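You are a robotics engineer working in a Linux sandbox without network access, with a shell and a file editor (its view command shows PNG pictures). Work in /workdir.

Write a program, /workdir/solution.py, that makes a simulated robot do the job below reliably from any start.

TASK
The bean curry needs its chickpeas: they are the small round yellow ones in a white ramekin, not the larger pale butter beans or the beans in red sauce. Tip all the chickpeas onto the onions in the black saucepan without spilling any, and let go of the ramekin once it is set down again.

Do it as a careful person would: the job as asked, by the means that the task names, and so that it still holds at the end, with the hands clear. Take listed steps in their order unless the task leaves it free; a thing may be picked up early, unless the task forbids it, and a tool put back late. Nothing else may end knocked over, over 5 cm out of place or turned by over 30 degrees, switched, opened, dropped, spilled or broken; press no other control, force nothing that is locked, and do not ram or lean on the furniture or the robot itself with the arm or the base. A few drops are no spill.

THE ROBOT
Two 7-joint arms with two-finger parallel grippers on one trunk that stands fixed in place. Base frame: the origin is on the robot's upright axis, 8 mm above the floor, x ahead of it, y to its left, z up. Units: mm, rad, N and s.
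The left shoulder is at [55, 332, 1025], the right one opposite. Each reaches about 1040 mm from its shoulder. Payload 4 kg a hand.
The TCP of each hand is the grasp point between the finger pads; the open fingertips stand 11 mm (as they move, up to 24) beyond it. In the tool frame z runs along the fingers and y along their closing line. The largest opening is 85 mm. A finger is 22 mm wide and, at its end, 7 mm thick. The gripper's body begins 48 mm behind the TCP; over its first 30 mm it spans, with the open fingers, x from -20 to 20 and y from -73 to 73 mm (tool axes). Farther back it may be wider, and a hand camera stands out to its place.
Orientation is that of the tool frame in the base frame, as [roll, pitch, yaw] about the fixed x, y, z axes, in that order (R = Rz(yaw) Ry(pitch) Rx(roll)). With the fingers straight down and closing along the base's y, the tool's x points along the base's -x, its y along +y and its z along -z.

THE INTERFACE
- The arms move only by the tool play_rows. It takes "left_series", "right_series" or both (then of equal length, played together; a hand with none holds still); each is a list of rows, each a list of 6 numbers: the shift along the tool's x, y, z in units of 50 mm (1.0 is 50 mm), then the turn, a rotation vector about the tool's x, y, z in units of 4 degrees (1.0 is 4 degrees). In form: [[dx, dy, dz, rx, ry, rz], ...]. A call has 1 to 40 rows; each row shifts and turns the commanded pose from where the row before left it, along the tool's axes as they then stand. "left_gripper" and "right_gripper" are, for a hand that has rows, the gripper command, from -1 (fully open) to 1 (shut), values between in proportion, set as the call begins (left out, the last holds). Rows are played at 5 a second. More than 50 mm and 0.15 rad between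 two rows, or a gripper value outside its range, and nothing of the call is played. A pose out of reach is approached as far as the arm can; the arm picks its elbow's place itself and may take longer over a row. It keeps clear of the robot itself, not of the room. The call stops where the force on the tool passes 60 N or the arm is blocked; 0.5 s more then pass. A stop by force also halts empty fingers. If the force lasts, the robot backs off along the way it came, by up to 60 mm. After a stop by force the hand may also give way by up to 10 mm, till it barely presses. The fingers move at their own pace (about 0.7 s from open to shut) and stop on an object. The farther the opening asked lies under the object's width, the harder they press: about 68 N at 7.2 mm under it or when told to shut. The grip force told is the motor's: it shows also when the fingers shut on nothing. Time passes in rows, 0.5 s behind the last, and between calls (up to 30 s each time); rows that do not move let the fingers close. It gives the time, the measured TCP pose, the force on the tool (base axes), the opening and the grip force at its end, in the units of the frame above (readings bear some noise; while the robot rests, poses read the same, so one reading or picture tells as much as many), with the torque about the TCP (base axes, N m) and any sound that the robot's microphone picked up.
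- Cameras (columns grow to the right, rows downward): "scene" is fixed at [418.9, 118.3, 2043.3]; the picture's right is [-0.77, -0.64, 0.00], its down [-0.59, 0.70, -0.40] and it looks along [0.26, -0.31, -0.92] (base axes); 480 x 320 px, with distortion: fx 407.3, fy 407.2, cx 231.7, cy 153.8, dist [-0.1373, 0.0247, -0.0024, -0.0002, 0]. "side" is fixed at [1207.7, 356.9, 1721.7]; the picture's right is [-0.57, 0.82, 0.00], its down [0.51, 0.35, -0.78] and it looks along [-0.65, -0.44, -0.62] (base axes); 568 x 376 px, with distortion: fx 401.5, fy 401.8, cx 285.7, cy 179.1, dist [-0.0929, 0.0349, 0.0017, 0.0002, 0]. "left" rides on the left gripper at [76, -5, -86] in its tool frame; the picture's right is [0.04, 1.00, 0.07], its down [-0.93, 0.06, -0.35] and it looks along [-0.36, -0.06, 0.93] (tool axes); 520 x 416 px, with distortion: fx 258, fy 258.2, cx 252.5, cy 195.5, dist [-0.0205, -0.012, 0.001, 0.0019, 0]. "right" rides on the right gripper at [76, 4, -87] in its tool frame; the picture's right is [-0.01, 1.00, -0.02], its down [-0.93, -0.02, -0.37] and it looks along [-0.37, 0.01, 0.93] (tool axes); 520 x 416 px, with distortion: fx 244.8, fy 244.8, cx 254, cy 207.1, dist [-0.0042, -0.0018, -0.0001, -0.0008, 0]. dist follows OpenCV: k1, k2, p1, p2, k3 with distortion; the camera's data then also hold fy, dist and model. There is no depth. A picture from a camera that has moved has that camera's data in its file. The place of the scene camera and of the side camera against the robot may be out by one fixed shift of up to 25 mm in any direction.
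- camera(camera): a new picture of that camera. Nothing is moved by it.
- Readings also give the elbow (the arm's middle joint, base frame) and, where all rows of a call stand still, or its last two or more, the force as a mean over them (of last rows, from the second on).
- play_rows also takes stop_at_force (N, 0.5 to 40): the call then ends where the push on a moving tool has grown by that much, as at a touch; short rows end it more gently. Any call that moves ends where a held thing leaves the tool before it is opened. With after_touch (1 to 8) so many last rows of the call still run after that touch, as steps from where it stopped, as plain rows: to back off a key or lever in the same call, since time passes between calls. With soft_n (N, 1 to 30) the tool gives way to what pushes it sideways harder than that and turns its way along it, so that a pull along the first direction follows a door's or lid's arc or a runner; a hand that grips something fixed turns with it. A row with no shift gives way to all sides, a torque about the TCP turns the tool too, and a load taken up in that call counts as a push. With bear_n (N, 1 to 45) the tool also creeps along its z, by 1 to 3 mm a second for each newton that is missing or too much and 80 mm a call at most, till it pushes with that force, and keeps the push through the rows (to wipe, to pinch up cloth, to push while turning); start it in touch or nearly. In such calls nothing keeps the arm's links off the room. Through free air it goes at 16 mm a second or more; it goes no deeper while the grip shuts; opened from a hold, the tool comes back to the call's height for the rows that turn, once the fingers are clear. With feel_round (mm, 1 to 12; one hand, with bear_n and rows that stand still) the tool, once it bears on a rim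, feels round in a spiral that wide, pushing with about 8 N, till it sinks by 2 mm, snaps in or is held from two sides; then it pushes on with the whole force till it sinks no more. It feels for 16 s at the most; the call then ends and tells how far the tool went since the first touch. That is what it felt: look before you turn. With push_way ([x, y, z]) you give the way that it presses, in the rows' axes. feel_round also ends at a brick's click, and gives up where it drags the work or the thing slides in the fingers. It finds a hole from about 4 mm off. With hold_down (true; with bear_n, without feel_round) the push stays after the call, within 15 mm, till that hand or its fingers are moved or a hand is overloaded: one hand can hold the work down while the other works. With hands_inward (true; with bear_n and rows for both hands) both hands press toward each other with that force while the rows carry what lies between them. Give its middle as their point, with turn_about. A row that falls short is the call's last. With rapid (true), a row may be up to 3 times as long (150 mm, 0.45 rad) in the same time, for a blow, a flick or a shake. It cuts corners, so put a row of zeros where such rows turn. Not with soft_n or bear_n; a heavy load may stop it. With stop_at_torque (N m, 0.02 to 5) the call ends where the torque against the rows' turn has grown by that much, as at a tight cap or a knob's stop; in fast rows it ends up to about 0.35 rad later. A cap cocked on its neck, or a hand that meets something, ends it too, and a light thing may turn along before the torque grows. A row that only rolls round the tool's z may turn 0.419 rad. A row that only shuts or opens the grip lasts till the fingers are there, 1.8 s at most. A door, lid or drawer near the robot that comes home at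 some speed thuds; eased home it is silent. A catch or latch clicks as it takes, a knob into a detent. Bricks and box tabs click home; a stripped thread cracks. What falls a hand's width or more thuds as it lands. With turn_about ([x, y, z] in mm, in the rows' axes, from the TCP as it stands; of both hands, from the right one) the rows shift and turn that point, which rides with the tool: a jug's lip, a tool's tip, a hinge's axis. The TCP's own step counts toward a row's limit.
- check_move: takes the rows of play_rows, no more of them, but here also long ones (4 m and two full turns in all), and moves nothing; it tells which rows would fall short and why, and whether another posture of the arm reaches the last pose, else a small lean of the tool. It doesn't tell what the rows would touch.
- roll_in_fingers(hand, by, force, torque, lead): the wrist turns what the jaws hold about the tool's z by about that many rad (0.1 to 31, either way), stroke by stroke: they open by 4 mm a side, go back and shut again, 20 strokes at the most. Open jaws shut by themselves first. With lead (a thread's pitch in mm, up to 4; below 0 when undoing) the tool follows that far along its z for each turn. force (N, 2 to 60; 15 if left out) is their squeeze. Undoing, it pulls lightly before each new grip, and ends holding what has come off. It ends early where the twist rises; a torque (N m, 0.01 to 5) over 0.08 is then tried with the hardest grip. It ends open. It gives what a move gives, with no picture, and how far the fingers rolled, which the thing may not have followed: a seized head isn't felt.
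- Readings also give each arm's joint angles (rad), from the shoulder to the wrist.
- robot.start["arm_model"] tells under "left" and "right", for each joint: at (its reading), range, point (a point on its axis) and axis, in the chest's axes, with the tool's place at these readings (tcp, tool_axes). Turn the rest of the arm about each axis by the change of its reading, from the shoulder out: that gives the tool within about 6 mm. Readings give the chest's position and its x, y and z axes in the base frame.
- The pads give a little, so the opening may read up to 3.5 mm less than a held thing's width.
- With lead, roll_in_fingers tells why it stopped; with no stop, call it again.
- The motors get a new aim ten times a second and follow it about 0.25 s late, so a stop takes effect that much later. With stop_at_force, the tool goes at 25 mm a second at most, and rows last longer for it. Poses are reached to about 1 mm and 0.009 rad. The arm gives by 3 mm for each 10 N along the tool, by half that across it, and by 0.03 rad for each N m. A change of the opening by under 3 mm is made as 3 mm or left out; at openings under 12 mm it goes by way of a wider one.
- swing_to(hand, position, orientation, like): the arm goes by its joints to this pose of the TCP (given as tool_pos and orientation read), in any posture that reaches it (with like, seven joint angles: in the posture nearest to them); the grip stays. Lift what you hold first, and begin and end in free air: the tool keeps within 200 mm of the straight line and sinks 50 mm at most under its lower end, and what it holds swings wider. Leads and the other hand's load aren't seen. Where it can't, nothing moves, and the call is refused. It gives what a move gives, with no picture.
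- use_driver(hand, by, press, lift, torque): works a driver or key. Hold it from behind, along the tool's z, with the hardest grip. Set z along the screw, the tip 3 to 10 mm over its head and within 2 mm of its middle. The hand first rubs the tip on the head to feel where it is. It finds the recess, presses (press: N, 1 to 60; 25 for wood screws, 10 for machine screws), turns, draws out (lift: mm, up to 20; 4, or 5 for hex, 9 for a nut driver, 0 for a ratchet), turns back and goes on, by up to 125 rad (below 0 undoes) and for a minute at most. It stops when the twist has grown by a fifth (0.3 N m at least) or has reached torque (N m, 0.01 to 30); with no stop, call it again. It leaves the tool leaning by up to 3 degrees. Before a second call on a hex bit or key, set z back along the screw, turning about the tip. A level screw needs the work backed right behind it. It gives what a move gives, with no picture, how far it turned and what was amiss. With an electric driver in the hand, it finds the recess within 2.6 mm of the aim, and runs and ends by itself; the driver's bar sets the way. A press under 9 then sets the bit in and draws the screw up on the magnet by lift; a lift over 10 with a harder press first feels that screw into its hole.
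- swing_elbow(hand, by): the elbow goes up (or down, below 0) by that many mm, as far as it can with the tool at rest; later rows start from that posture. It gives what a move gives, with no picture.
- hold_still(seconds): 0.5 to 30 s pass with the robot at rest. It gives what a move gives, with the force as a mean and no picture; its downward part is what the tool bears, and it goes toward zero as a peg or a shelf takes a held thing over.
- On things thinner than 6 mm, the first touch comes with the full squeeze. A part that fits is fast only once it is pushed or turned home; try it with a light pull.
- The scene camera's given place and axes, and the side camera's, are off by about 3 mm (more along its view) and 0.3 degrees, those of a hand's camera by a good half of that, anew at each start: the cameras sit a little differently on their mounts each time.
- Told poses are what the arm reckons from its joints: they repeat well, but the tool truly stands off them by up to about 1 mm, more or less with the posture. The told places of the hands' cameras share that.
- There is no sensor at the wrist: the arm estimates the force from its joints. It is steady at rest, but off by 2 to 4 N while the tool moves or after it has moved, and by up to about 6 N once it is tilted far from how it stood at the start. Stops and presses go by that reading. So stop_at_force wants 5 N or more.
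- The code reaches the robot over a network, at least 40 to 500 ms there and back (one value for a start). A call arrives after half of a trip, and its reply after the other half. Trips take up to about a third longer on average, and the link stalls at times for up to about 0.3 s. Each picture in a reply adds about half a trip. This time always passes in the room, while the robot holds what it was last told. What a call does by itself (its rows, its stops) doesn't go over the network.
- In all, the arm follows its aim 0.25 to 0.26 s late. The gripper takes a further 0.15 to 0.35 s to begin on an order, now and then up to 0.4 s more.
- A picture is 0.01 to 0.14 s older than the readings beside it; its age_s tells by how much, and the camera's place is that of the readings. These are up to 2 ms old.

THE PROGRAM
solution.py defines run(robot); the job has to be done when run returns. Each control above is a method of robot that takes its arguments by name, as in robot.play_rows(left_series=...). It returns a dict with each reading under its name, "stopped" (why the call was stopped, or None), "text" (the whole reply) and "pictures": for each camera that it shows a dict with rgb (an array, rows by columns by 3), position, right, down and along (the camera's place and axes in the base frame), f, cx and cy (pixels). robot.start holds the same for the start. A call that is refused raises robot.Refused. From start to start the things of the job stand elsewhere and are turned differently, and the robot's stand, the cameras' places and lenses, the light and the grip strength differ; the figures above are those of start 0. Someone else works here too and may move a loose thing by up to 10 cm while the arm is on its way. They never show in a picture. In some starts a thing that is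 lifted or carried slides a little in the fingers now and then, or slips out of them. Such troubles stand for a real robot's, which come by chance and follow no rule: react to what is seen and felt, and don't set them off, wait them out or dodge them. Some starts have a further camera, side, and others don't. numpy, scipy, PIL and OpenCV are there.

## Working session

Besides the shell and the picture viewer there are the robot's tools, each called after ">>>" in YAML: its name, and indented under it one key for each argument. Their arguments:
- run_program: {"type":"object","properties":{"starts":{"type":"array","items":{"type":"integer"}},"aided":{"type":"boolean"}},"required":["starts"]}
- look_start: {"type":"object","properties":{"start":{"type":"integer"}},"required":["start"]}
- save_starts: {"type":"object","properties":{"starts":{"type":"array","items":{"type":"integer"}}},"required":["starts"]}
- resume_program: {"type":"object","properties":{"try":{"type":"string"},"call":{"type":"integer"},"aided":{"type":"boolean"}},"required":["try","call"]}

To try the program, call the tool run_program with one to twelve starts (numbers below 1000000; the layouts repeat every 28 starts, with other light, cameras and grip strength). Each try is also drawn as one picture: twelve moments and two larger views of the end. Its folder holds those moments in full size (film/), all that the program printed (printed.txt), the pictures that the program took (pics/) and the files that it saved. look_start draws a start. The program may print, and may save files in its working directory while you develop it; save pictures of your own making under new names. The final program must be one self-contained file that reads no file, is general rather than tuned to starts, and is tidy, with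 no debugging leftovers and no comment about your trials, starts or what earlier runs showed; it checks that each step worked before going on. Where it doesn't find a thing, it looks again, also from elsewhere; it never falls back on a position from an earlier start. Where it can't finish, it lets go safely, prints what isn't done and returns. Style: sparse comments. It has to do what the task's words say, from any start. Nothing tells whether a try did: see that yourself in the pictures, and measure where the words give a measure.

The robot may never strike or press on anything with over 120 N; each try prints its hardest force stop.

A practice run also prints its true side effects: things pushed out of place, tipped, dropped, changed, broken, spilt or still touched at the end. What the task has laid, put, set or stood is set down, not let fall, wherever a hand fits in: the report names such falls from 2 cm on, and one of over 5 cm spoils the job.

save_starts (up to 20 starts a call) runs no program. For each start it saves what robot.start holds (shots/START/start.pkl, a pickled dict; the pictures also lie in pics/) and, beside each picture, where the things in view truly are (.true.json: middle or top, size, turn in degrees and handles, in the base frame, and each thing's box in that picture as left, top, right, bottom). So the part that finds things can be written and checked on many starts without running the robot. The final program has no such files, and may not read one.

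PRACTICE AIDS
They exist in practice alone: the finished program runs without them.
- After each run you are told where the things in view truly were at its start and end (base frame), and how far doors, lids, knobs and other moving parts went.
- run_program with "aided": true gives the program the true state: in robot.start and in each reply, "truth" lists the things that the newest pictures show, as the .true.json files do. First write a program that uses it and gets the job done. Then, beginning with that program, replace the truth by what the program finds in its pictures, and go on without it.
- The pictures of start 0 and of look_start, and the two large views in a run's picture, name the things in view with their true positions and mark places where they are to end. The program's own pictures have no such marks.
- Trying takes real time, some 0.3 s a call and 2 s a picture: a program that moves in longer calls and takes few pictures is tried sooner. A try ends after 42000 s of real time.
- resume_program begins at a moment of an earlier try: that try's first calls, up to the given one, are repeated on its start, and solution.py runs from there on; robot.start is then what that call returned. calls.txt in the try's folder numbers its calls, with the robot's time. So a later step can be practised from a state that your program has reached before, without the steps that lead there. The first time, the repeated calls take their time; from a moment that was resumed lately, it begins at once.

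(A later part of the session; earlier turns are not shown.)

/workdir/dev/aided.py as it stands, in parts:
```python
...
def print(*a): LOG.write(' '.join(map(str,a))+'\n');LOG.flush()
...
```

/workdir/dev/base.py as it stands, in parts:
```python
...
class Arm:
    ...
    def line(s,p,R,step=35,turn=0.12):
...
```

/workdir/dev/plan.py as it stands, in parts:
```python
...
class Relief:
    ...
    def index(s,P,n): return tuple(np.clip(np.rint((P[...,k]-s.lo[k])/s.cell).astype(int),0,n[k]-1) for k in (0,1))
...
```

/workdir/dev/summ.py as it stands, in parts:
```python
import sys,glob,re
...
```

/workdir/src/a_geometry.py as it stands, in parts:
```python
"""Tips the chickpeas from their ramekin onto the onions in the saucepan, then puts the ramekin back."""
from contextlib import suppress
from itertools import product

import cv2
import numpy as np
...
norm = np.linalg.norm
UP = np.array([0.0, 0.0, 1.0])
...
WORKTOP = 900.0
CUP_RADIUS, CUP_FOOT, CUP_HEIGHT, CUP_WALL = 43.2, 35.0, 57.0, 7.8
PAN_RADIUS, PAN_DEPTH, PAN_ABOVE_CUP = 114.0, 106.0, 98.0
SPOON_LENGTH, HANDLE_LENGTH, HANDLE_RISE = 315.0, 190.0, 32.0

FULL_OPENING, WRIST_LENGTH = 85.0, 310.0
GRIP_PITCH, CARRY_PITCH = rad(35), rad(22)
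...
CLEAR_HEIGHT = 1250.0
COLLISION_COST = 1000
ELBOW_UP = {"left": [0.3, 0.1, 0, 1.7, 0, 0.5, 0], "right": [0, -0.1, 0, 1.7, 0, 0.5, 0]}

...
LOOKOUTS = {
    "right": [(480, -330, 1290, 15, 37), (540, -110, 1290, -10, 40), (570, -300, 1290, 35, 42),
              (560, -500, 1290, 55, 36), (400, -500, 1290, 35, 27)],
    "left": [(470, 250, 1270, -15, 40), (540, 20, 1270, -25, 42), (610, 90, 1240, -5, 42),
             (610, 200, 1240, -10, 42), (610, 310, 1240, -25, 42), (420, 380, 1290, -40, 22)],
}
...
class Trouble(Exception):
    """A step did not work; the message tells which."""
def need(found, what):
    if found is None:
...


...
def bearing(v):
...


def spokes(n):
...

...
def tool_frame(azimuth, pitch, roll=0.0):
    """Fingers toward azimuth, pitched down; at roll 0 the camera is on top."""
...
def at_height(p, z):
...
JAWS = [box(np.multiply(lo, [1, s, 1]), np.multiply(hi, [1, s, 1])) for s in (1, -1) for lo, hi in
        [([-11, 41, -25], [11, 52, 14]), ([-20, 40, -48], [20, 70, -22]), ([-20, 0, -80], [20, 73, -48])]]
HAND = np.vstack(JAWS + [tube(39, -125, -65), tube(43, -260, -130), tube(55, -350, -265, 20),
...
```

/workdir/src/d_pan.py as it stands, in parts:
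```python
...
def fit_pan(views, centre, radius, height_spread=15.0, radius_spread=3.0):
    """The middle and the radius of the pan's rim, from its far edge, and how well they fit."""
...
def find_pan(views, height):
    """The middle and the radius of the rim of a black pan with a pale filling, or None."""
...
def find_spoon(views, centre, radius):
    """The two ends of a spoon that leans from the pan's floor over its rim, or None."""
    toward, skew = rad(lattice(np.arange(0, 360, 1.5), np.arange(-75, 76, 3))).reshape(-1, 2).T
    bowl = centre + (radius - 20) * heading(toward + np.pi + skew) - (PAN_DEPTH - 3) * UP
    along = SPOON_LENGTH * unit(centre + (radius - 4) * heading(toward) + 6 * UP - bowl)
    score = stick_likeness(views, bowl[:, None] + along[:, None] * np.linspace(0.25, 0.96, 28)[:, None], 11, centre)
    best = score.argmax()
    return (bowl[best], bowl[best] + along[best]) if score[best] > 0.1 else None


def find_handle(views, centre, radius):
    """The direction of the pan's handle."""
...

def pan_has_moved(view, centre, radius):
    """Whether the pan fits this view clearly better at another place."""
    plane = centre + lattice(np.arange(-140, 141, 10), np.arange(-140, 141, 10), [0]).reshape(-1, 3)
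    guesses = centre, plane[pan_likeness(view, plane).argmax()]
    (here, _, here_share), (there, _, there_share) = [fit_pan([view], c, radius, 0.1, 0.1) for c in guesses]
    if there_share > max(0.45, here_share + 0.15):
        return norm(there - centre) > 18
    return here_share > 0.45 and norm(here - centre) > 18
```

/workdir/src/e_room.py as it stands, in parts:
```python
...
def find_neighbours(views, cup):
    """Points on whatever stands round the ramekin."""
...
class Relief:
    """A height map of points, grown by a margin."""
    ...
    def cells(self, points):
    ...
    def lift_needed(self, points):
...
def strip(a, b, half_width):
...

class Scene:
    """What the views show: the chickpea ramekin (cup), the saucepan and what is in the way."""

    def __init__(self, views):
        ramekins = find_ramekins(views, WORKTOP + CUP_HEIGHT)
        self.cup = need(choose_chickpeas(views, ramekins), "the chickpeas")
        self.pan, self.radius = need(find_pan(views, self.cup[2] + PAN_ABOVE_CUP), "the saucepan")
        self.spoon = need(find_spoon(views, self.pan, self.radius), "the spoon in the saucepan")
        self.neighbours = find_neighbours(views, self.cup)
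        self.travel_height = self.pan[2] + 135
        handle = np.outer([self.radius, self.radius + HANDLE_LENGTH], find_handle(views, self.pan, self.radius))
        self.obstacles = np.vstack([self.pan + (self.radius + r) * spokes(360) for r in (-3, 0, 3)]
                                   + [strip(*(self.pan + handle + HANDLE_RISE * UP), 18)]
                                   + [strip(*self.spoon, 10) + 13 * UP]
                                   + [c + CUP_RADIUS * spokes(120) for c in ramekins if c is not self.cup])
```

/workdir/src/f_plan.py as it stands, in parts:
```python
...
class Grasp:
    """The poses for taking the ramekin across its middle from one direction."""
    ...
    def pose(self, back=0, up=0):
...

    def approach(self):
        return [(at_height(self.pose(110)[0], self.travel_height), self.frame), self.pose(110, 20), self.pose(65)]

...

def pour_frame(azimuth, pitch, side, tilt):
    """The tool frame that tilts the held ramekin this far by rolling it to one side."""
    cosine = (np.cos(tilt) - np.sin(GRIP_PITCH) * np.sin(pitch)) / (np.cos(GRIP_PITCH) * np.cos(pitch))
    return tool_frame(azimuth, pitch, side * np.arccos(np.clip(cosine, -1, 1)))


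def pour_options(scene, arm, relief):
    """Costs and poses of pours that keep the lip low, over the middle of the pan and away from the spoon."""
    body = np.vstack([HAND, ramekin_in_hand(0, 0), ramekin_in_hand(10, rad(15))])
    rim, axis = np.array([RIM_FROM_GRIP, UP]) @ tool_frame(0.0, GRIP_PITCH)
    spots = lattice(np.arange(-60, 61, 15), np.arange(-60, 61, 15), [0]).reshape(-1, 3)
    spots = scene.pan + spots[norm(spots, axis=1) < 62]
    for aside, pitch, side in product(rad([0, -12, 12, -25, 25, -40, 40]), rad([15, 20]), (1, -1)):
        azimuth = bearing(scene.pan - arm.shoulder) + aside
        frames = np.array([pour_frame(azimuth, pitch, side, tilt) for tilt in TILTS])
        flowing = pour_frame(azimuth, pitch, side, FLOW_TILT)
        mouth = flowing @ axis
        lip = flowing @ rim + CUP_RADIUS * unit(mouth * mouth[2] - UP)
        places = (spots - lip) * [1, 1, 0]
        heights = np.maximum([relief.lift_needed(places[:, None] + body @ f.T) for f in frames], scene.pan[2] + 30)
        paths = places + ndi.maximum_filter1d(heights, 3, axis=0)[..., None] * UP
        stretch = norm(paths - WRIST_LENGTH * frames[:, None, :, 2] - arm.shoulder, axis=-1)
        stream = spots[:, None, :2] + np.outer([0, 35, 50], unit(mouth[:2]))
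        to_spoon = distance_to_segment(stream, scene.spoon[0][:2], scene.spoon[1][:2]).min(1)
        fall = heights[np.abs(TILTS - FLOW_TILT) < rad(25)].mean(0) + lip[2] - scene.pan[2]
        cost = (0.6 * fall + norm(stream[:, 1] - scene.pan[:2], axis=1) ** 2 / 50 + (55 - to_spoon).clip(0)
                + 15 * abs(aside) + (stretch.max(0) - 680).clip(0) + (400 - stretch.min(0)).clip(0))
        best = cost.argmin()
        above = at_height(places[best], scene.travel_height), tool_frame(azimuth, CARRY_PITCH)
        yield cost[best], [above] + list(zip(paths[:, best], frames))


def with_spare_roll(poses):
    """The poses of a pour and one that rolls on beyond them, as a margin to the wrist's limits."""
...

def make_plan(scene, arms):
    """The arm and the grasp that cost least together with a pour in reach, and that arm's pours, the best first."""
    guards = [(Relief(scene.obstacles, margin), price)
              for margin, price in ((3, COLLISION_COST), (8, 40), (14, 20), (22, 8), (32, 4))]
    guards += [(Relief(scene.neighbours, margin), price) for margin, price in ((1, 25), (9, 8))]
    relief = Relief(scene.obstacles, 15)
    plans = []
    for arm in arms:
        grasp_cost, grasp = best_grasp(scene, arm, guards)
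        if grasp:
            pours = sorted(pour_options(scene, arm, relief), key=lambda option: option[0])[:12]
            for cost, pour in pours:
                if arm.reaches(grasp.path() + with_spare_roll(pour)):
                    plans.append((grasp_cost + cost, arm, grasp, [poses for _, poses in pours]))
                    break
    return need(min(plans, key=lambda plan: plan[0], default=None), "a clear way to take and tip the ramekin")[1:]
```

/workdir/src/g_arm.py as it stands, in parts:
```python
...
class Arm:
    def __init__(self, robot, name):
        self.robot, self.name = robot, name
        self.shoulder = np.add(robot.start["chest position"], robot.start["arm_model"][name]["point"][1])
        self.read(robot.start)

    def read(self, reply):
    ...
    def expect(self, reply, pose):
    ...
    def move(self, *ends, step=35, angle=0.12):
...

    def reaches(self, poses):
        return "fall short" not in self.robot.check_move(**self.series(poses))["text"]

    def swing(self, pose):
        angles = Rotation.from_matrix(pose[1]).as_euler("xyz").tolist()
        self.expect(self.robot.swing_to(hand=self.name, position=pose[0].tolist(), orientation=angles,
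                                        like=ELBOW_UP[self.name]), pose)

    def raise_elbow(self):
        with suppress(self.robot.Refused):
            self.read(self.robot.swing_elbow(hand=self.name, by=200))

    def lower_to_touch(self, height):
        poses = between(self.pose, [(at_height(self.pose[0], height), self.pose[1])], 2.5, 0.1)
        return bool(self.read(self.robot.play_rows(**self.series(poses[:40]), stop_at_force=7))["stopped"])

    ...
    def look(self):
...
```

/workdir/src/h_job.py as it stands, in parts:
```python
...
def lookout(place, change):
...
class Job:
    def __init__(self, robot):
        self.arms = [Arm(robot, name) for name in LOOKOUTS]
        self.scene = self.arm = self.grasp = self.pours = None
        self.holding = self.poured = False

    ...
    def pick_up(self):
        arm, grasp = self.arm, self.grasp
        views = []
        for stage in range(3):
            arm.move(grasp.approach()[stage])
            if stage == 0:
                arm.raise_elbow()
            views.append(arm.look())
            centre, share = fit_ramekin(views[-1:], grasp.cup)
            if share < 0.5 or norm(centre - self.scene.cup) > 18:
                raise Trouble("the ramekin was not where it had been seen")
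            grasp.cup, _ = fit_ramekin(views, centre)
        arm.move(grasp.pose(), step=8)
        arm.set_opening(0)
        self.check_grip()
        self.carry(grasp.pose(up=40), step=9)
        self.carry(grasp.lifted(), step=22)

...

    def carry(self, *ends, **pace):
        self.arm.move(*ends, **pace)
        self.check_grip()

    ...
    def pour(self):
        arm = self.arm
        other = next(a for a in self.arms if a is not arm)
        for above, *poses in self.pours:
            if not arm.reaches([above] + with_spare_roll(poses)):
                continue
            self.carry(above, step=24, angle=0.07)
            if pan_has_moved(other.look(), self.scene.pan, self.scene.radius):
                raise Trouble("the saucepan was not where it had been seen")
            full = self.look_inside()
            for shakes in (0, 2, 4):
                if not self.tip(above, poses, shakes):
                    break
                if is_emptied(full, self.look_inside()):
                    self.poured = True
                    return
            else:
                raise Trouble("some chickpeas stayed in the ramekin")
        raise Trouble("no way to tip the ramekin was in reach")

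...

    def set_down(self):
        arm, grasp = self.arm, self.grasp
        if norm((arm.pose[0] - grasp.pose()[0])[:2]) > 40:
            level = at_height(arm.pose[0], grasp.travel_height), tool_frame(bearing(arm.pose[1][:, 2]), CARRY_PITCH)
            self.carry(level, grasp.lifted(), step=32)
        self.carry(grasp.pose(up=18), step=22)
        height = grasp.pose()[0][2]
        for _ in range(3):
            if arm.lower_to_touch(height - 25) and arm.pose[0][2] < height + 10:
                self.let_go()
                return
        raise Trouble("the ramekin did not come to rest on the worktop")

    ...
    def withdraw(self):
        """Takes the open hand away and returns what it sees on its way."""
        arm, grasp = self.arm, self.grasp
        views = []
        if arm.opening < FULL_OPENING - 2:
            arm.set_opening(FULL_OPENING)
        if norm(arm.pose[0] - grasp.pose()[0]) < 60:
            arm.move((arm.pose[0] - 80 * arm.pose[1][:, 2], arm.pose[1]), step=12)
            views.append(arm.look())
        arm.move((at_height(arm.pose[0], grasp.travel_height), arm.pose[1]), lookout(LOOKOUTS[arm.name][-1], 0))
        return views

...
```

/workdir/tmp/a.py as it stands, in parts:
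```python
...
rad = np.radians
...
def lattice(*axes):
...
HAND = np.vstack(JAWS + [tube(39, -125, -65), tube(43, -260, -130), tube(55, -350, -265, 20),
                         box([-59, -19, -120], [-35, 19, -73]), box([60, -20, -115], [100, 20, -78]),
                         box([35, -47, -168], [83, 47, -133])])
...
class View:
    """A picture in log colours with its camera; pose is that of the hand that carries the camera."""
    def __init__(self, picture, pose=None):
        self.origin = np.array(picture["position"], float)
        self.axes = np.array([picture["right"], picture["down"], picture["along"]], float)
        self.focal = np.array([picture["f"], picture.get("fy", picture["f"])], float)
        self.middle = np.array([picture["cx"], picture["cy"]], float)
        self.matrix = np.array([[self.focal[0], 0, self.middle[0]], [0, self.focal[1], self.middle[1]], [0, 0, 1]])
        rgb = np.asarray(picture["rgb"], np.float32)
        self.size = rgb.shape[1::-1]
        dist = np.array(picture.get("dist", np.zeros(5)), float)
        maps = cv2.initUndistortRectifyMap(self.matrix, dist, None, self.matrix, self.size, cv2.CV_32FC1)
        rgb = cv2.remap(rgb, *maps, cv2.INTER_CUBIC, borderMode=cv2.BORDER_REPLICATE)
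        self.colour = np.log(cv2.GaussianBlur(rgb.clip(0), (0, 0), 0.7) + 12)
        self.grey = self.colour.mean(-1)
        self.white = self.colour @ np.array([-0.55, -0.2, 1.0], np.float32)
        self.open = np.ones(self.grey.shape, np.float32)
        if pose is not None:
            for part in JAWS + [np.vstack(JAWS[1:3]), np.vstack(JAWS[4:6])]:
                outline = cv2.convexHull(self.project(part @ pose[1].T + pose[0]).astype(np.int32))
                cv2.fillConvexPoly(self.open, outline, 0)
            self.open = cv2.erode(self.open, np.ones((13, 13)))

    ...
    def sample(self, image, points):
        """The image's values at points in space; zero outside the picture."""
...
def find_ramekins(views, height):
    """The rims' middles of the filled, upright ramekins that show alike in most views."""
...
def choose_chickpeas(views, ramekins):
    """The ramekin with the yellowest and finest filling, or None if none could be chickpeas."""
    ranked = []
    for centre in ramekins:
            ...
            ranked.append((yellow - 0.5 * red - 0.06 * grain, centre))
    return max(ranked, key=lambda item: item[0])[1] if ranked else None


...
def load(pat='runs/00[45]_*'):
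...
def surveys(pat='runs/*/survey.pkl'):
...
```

```bash
cd /workdir && python dev/summ.py 008
```

```text
008_start100 1 left az -5.0 pour az -43.0 [54.73 -2.12 65.29]  el 1293 F 6 w ['78.4', '78.4'] hold 39 short 0 cup ['1.0', '0.90', '0.98', '0.96'] pan ['0.87', '0.97', '0.97'] True [1.09 0.27 0.32]
008_start102 1 right az 15.0 pour az 4.0 [ 41.18 -40.54  68.06]  el 1271 F 6 w ['78.9', '76.4'] hold 43 short 0 cup ['1.0', '0.98', '0.93', '1.0'] pan ['0.98', '1.0', '0.22'] True [1.21 0.13 0.22]
008_start106 1 left az -16.0 pour az -9.0 [28.4  54.45 76.91]  el 1254 F 4 w ['78.3', '78.3'] hold 37 short 0 cup ['1.0', '1.0', '0.94', '0.94'] pan ['0.91', '1.0', '1.0'] True [0.71 0.13 0.18]
runs/008_start108 no plan
008_start92 1 right az 49.0 pour az 47.0 [ 55.66 -25.91  76.58]  el 1150 F 5 w ['78.8', '78.4'] hold 47 short 0 cup ['1.0', '1.0', '1.0', '1.0'] pan ['0.93', '0.94', '0.14'] True [0.81 0.07 0.14]
008_start95 1 left az 46.0 pour az -42.0 [-25.59 -70.79  74.78]  el 1148 F 6 w ['78.1', '78.1'] hold 40 short 0 cup ['1.0', '1.0', '0.98', '1.0'] pan ['0.9', '0.6', '0.6'] True [ 0.6  -0.05 -0.01]
008_start96 1 left az -6.0 pour az -52.0 [-45.   -53.5   80.08]  el 1190 F 5 w ['78.4', '75.7'] hold 39 short 0 cup ['1.0', '1.0', '1.0', '1.0'] pan ['0.86', '0.64', '0.66'] True [1.08 0.03 0.11]
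```

```bash
cd /workdir && grep -e check -e FIT_PAN runs/008_start108/log.txt | head -8 | cut -c1-170; for s in 92 95; do sed -n '/MAKE_PLAN/,$p' runs/008_start$s/log.txt | grep -e play -e swing | sed -n '1,3p;5p;9,12p;17p' | cut -c1-125; done
cat >> dev/data.py <<'E'
def runviews(d,a=0,b=11):
    return [View(p,pose) for h,p,pose,T in pickle.load(open(d+'/pics.pkl','rb'))[a:b]]
E
cat > dev/t_plan.py <<'E'
import sys
np.set_printoptions(precision=0,suppress=True,linewidth=200)
sc=Scene(runviews(sys.argv[1]));print(sc.cup,sc.pan,sc.spoon)
R=[Relief(sc.obstacles,m) for m in(3,8,14,22,32)]+[Relief(sc.neighbours,m) for m in(1,9)]
for az in range(-40,50,10):
    g=Grasp(sc.cup,rad(az),1190);P=np.vstack([HAND@g.frame.T+g.pose(b)[0] for b in range(0,111,22)])
    print(az,np.array([r.lift_needed(P) for r in R]).clip(-99),P[(R[0].heights[R[0].cells(P)]-P[:,2]).argmax()])
print(find_ramekins(runviews(sys.argv[1]),957))
E
cat src/[a-f]_*.py dev/data.py dev/t_plan.py > tmp/a.py && python tmp/a.py runs/008_start108
```

```text
FIT_PAN 10 [ 741.59 -136.22 1053.68] 112.9 0.87
FIT_PAN 10 [ 741.98 -136.58 1052.66] 113.4 0.91
FIT_PAN 10 [ 741.42 -136.09 1054.16] 112.7 0.86
FIT_PAN 10 [ 741.35 -135.95 1053.83] 113.0 0.95
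FIT_PAN 10 [ 742.04 -136.3  1052.61] 113.5 0.9
play_ right 20 t 74.4 [712.4, 80.1, 1188.6] w 85.2 F 5 el 1378 q [0.2, 0.6, -0.4, 1.1, -0.2, 0.6, 0.5] 
swing right 0 t 76.3 [712.2, 80.5, 1188.2] w 85.2 F 4 el 1383 q [0.3, 0.6, -0.2, 1.1, -0.4, 0.7, 0.6] 
play_ right 5 t 79.9 [706.3, 85.8, 1019.7] w 85.2 F 5 el 1345 q [0.2, 0.7, -0.5, 1.4, -0.5, 0.2, 0.9] 
play_ right 9 t 86.6 [767.0, 152.5, 935.9] w 85.2 F 4 el 1261 q [0.3, 1.0, -0.4, 1.1, -0.5, 0.2, 0.9] 
play_ right 19 t 100.6 [642.0, -287.4, 1187.6] w 78.8 F 5 el 1391 q [-1.1, 0.5, -1.1, 1.6, -0.8, 0.7, 1.6] 
play_ right 16 t 106.4 [644.0, -287.9, 1095.1] w 78.8 F 5 el 1299 q [-1.2, 0.9, -1.3, 1.8, -0.6, 0.4, 2.6] 
play_ right 40 t 115.9 [643.0, -288.3, 1130.9] w 78.8 F 4 el 1187 q [-1.2, 1.2, -1.8, 1.8, 0.8, 0.5, 2.8] 
play_ right 11 t 119.1 [643.4, -288.6, 1130.1] w 78.8 F 5 el 1150 q [-1.1, 1.3, -1.9, 1.8, 1.0, 0.6, 2.9] 
play_ right 3 t 139.2 [767.1, 153.2, 936.2] w 85.2 F 4 el 1252 q [0.3, 1.0, -0.5, 1.1, 0.0, 0.2, 0.5] 
play_ left 13 t 51.8 [683.5, 146.7, 1181.1] w 85.1 F 3 el 1148 q [-2.2, -1.3, -0.8, 0.9, -1.1, 1.6, -0.6] 
swing left 0 t 56.3 [683.1, 146.7, 1181.5] w 85.1 F 5 el 1343 q [-2.3, -0.7, -2.6, 0.9, 0.6, 1.4, -1.3] 
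play_ left 5 t 58.0 [688.5, 147.2, 1007.8] w 85.1 F 1 el 1299 q [-2.2, -0.9, -2.5, 1.2, 0.6, 1.0, -1.6] 
play_ left 9 t 61.6 [752.2, 213.0, 925.6] w 85.1 F 5 el 1253 q [-2.4, -1.0, -2.5, 1.2, 0.6, 0.8, -1.7] 
play_ left 23 t 72.5 [555.3, -209.3, 1181.5] w 78.1 F 5 el 1414 q [-2.2, -0.4, -3.0, 1.6, 1.1, 0.0, -1.2] 
play_ left 15 t 76.5 [553.8, -210.5, 1097.5] w 78.1 F 4 el 1382 q [-1.9, -0.5, -2.5, 1.7, 0.4, -0.3, -1.6] 
play_ left 40 t 85.1 [554.4, -210.3, 1122.9] w 78.1 F 3 el 1402 q [-2.1, -0.5, -2.9, 1.7, -0.1, -0.2, -2.5] 
play_ left 10 t 87.6 [554.2, -210.2, 1122.8] w 78.1 F 4 el 1403 q [-2.2, -0.4, -3.0, 1.7, -0.1, -0.2, -2.6] 
play_ left 3 t 104.9 [752.4, 213.4, 925.8] w 85.1 F 5 el 1254 q [-2.4, -1.0, -2.6, 1.2, 0.6, 0.8, -1.7] 
[868.  86. 954.] [ 742. -136. 1054.] (array([ 831., -112.,  951.]), array([ 621., -285., 1110.]))
-40 [28. 33. 39. 47. 57. 26. 62.] [803. 165. 928.]
-30 [17. 25. 33. 42. 53. 18. 30.] [866. 169. 936.]
-20 [25. 30. 36. 44. 54. 22. 35.] [858. 164. 931.]
-10 [22. 30. 36. 44. 54. 27. 38.] [843. 152. 931.]
0 [25. 30. 36. 44. 55. 27. 35.] [832. 156. 931.]
10 [ -2.  38.  65.  84. 103.   3.  40.] [837. 152. 956.]
20 [ 64.  74.  82.  94. 108.  69.  80.] [780. -24. 989.]
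30 [ 75.  84.  95. 107. 125.  81.  91.] [728. -17. 979.]
40 [ 97. 104. 112. 122. 136.  77. 112.] [772. -20. 957.]
[array([737., 282., 964.]), array([831., 198., 953.]), array([868.,  86., 954.])]
```

```bash
cd /workdir && cat > dev/t_jaw.py <<'E'
ims=[]
for s,h,V in load('runs/005_start1'):
    pic,pose,T=V['hover',h];v=View(pic,pose)
    g=lattice([13],np.arange(30,-90,-1/6),np.arange(-90,90,1/6))[0][...,[0,2,1]]
    im=((((np.exp(v.sample(v.colour,g@pose[1].T+pose[0]))-12).clip(0,255)/255)**.5*255)[...,::-1]).astype(np.uint8).copy()
    for y in range(-80,81,10): cv2.line(im,((y+90)*6,0),((y+90)*6,720),(0,160,0),1);cv2.putText(im,str(y),((y+90)*6,12),0,.4,(0,0,255))
    for z in range(20,-81,-10): cv2.line(im,(0,(30-z)*6),(1080,(30-z)*6),(0,160,0),1);cv2.putText(im,str(z),(0,(30-z)*6),0,.4,(0,0,255))
    cv2.imwrite('tmp/m.png',im)
E
cat src/[a-f]_*.py dev/data.py dev/t_jaw.py > tmp/a.py && python tmp/a.py
```

```text
(no output)
```

View /workdir/tmp/m.png

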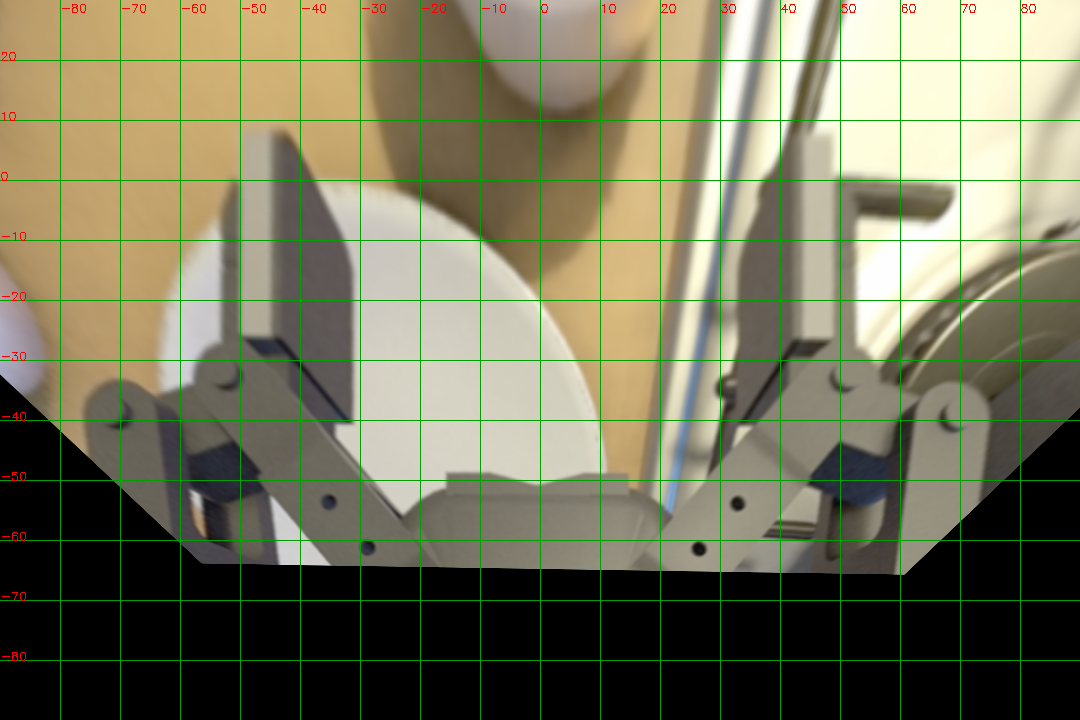

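```bash
cd /workdir && python - <<'E'
s=open('src/a_geometry.py').read()
s=s.replace("[([-11, 41, -25], [11, 52, 14]), ([-20, 40, -48], [20, 70, -22]), ([-20, 0, -80], [20, 73, -48])]]",
 "[([-11, 41, -34], [11, 53, 12]), ([-20, 30, -48], [20, 53, -33]),\n         ([-19, 53, -48], [19, 70, -39]), ([-20, 0, -80], [20, 73, -48])]]")
s=s.replace("from contextlib import suppress\n","")
s=s.replace('''ELBOW_UP = {"left": [0.3, 0.1, 0, 1.7, 0, 0.5, 0], "right": [0, -0.1, 0, 1.7, 0, 0.5, 0]}''','''ELBOW_UP = [0.4, 0, 1.4, 0, 0.5, 0]  # joints 2 to 7''')
s=s.replace("FULL_OPENING, WRIST_LENGTH = 85.0, 310.0","FULL_OPENING, WRIST_LENGTH, WRIST_REACH = 85.0, 310.0, 722.0")
s=s.replace("COLLISION_COST = 1000\n","")
open('src/a_geometry.py','w').write(s)
s=open('src/b_view.py').read()
s=s.replace("JAWS + [np.vstack(JAWS[1:3]), np.vstack(JAWS[4:6])]","JAWS[0], np.vstack(JAWS[1:4]), JAWS[4], np.vstack(JAWS[5:])")
open('src/b_view.py','w').write(s)

s=open('src/d_pan.py').read()
a=s.index('def pan_has_moved')
s=s[:a]+'''def pan_has_moved(view, centre, radius):
    now, _, share = fit_pan([view], centre, radius, 0.1, 0.1)
    return share < 0.33 or norm(now - centre) > 16
'''
open('src/d_pan.py','w').write(s)

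s=open('src/e_room.py').read()
a=s.index('class Scene')
s=s[:a]+'''class Scene:
    """What the views show: the chickpea ramekin (cup), the saucepan and what is in the way."""

    def __init__(self, views):
        ramekins = find_ramekins(views, WORKTOP + CUP_HEIGHT)
        self.cup = need(choose_chickpeas(views, ramekins), "the chickpeas")
        self.pan, self.radius = need(find_pan(views, self.cup[2] + PAN_ABOVE_CUP), "the saucepan")
        self.spoon = need(find_spoon(views, self.pan, self.radius), "the spoon in the saucepan")
        self.travel_height = self.pan[2] + 135
        way = find_handle(views, self.pan, self.radius)
        handle = self.pan + np.outer([self.radius, self.radius + HANDLE_LENGTH], way) + HANDLE_RISE * UP
        spoon = self.spoon + 13 * UP
        rim = [self.pan + (self.radius + r) * spokes(360) for r in (-3, 0, 3)]
        self.over_pan = Relief(np.vstack(rim + [strip(*handle, 18), strip(*spoon, 10)]), 15)
        neighbours = find_neighbours(views, self.cup)
        self.round_cup = [Relief(neighbours, margin) for margin in (1, 9)]
        self.posts = np.array([[*self.pan, self.radius + 2]]
                              + [[*c, CUP_RADIUS - 1] for c in ramekins if c is not self.cup]
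                              + [[*p, 18] for p in np.linspace(*handle, 10)]
                              + [[*p, 12] for p in np.linspace(*spoon, 20)[10:]])

    def clearance(self, points):
        """The least distance from the points to the pan, its handle, the spoon and the other ramekins."""
        beside = norm(points[:, None, :2] - self.posts[:, :2], axis=-1) - self.posts[:, 3]
        above = points[:, None, 2] - self.posts[:, 2]
        return (np.hypot(beside.clip(0), above.clip(0)) + np.minimum(np.maximum(beside, above), 0)).min()
'''
open('src/e_room.py','w').write(s)

s=open('src/f_plan.py').read()
a=s.index('    def approach');b=s.index('def pour_frame')
s=s[:a]+'''    def ready(self):
        return at_height(self.pose(110)[0], self.travel_height + 55), tool_frame(self.azimuth, CARRY_PITCH)

    def approach(self):
        return [(at_height(self.pose(110)[0], self.travel_height - 20), self.frame), self.pose(110, 20), self.pose(65)]

    def lifted(self):
        return at_height(self.pose(15)[0], self.travel_height), tool_frame(self.azimuth, CARRY_PITCH)

    def path(self):
        return self.approach() + [self.pose(), self.pose(up=40), self.lifted()]


def best_grasp(scene, arm):
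    """The cost and the grasp that keeps farthest from other things, of those in reach."""
    natural = bearing(scene.cup - arm.shoulder)
    options = [(np.inf, None)]
    for aside in rad(np.arange(-65, 66, 2.5)):
        grasp = Grasp(scene.cup, natural + aside, scene.travel_height)
        stretch = max(arm.stretch(*pose) for pose in [grasp.ready()] + grasp.path())
        if stretch > WRIST_REACH:
            continue
        swept = np.vstack([HAND @ grasp.frame.T + grasp.pose(back)[0] for back in range(0, 111, 22)])
        clearance = scene.clearance(swept)
        crowding = sum(12 for relief in scene.round_cup if relief.lift_needed(swept) > 0)
        if clearance > -5:
            cost = 150 * np.exp(-clearance / 9) + crowding + 10 * aside ** 2 + 0.3 * max(0, stretch - WRIST_REACH + 30)
            options.append((cost, grasp))
    return min(options, key=itemgetter(0))


'''+s[b:]
s=s.replace("stretch = norm(paths - WRIST_LENGTH * frames[:, None, :, 2] - arm.shoulder, axis=-1)","stretch = arm.stretch(paths, frames[:, None])")
s=s.replace('''        cost = (0.6 * fall + norm(stream[:, 1] - scene.pan[:2], axis=1) ** 2 / 50 + (55 - to_spoon).clip(0)
                + 15 * abs(aside) + (stretch.max(0) - 680).clip(0) + (400 - stretch.min(0)).clip(0))
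''','''        cost = 0.6 * fall + norm(stream[:, 1] - scene.pan[:2], axis=1) ** 2 / 50 + (55 - to_spoon).clip(0)
        cost += (stretch.max(0) - WRIST_REACH + 40).clip(0) + (400 - stretch.min(0)).clip(0)
        cost += 15 * abs(aside) + 25 * max(0, side * aside)  # a wrist bent this way has less roll left
''')
a=s.index('def make_plan')
s=s[:a]+'''def make_plan(scene, arms):
    """The arm and the grasp that cost least together with a pour, and that arm's pours, the best first."""
    plans = []
    for arm in arms:
        cost, grasp = best_grasp(scene, arm)
        if grasp:
            pours = sorted(pour_options(scene, arm), key=itemgetter(0))[:14]
            plans.append((cost + pours[0][0] + arm.handicap, arm, grasp, [poses for _, poses in pours]))
    return need(min(plans, key=itemgetter(0), default=None), "a clear way to take the ramekin")[1:]
'''
open('src/f_plan.py','w').write(s)
s=open('src/a_geometry.py').read()
s=s.replace("from itertools import product\n","from itertools import product\nfrom operator import itemgetter\n")
open('src/a_geometry.py','w').write(s)
s=open('src/c_cup.py').read().replace("key=lambda item: item[0]","key=itemgetter(0)")
open('src/c_cup.py','w').write(s)
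s=open('src/d_pan.py').read().replace("return (bowl[best], bowl[best] + along[best]) if","return np.array([bowl[best], bowl[best] + along[best]]) if")
open('src/d_pan.py','w').write(s)

s=open('src/g_arm.py').read()
a=s.index('    def raise_elbow');b=s.index('    def lower_to_touch')
s=s[:a]+s[b:]
s=s.replace('''        self.shoulder = np.add(robot.start["chest position"], robot.start["arm_model"][name]["point"][1])
''','''        model = robot.start["arm_model"][name]
        self.shoulder = np.add(robot.start["chest position"], model["point"][1])
        self.swivel_sense = np.sign(model["axis"][0][2])
        self.handicap = 0
''')
s=s.replace('''        self.expect(self.robot.swing_to(hand=self.name, position=pose[0].tolist(), orientation=angles,
                                        like=ELBOW_UP[self.name]), pose)
''','''        like = [float(self.swivel_sense * bearing(pose[0] - WRIST_LENGTH * pose[1][:, 2] - self.shoulder)), *ELBOW_UP]
        self.expect(self.robot.swing_to(hand=self.name, position=pose[0].tolist(), orientation=angles, like=like), pose)
''')
s=s.replace('''    def reaches''','''    def stretch(self, position, frame):
        return norm(position - WRIST_LENGTH * frame[..., 2] - self.shoulder, axis=-1)

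    def reaches''')
open('src/g_arm.py','w').write(s)

s=open('src/h_job.py').read()
s=s.replace('''            if stage == 0:
                arm.raise_elbow()
''','')
s=s.replace('''        arm, grasp = self.arm, self.grasp
        views = []
        for stage''','''        arm, grasp = self.arm, self.grasp
        arm.swing(grasp.ready())
        if not any(arm.reaches(grasp.path() + with_spare_roll(poses)) for poses in self.pours):
            arm.handicap += 100
            raise Trouble(f"the {arm.name} arm could not reach all that it had to")
        views = []
        for stage''')
s=s.replace('''            if pan_has_moved(other.look(), self.scene.pan, self.scene.radius):
                raise Trouble("the saucepan was not where it had been seen")
''','''            self.check_pan()
''').replace('''        other = next(a for a in self.arms if a is not arm)
''','')
s=s.replace('''    def carry(''','''    def check_pan(self):
        """Looks with the free hand, unless a new survey has already refuted its doubt."""
        pan = self.scene.pan
        if self.doubted_pan is None or norm(pan - self.doubted_pan) > 10:
            free = next(arm for arm in self.arms if arm is not self.arm)
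            if pan_has_moved(free.look(), pan, self.scene.radius):
                self.doubted_pan = pan
                raise Trouble("the saucepan was not where it had been seen")

    def carry(''').replace("self.pours = None","self.pours = self.doubted_pan = None")
s=s.replace('''        arm.move((at_height(arm.pose[0], grasp.travel_height), arm.pose[1]), lookout(LOOKOUTS[arm.name][-1], 0))
''','''        arm.move(self.overhead(55))
        arm.swing(lookout(LOOKOUTS[arm.name][-1], 0))
''')
s=s.replace('''            level = at_height(arm.pose[0], grasp.travel_height), tool_frame(bearing(arm.pose[1][:, 2]), CARRY_PITCH)
            self.carry(level, grasp.lifted(), step=32)
''','''            self.carry(self.overhead(), grasp.lifted(), step=32)
''')
s=s.replace('''    def set_down''','''    def overhead(self, higher=0):
        position, frame = self.arm.pose
        return at_height(position, self.grasp.travel_height + higher), tool_frame(bearing(frame[:, 2]), CARRY_PITCH)

    def set_down''')
open('src/h_job.py','w').write(s)
E
cat > dev/t_plan.py <<'E'
import sys,types,time
np.set_printoptions(precision=0,suppress=True,linewidth=200)
rb=types.SimpleNamespace(start=pickle.load(open('shots/0/start.pkl','rb')));arms=[Arm(rb,n) for n in LOOKOUTS];print([a.swivel_sense for a in arms])
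def sets():
    for s,vs,T in surveys(): yield s,vs
    for d in sorted(glob.glob('runs/007*5')+glob.glob('runs/007*9')+glob.glob('runs/008*106')): yield d,runviews(d)
for s,vs in sets():
    t0=time.time();sc=Scene(vs);o=[]
    for a in arms:
        c,g=best_grasp(sc,a);p=sorted(c for c,_ in pour_options(sc,a))
        o+=[a.name,round(c,0)]+([round(np.degrees(g.azimuth)),round(sc.clearance(np.vstack([HAND@g.frame.T+g.pose(b)[0] for b in range(0,111,22)])))] if g else [])+[np.array(p)[[0,1,4,13]]]
    print(s,*o,round(time.time()-t0))
E
cat src/[a-h]_*.py dev/data.py dev/t_plan.py > tmp/a.py && timeout 500 python tmp/a.py
```

```text
[np.float64(1.0), np.float64(-1.0)]Traceback (most recent call last):
  File "/workdir/tmp/a.py", line 889, in <module>
    c,g=best_grasp(sc,a);p=sorted(c for c,_ in pour_options(sc,a))
                                               ~~~~~~~~~~~~^^^^^^
TypeError: pour_options() missing 1 required positional argument: 'relief'
```

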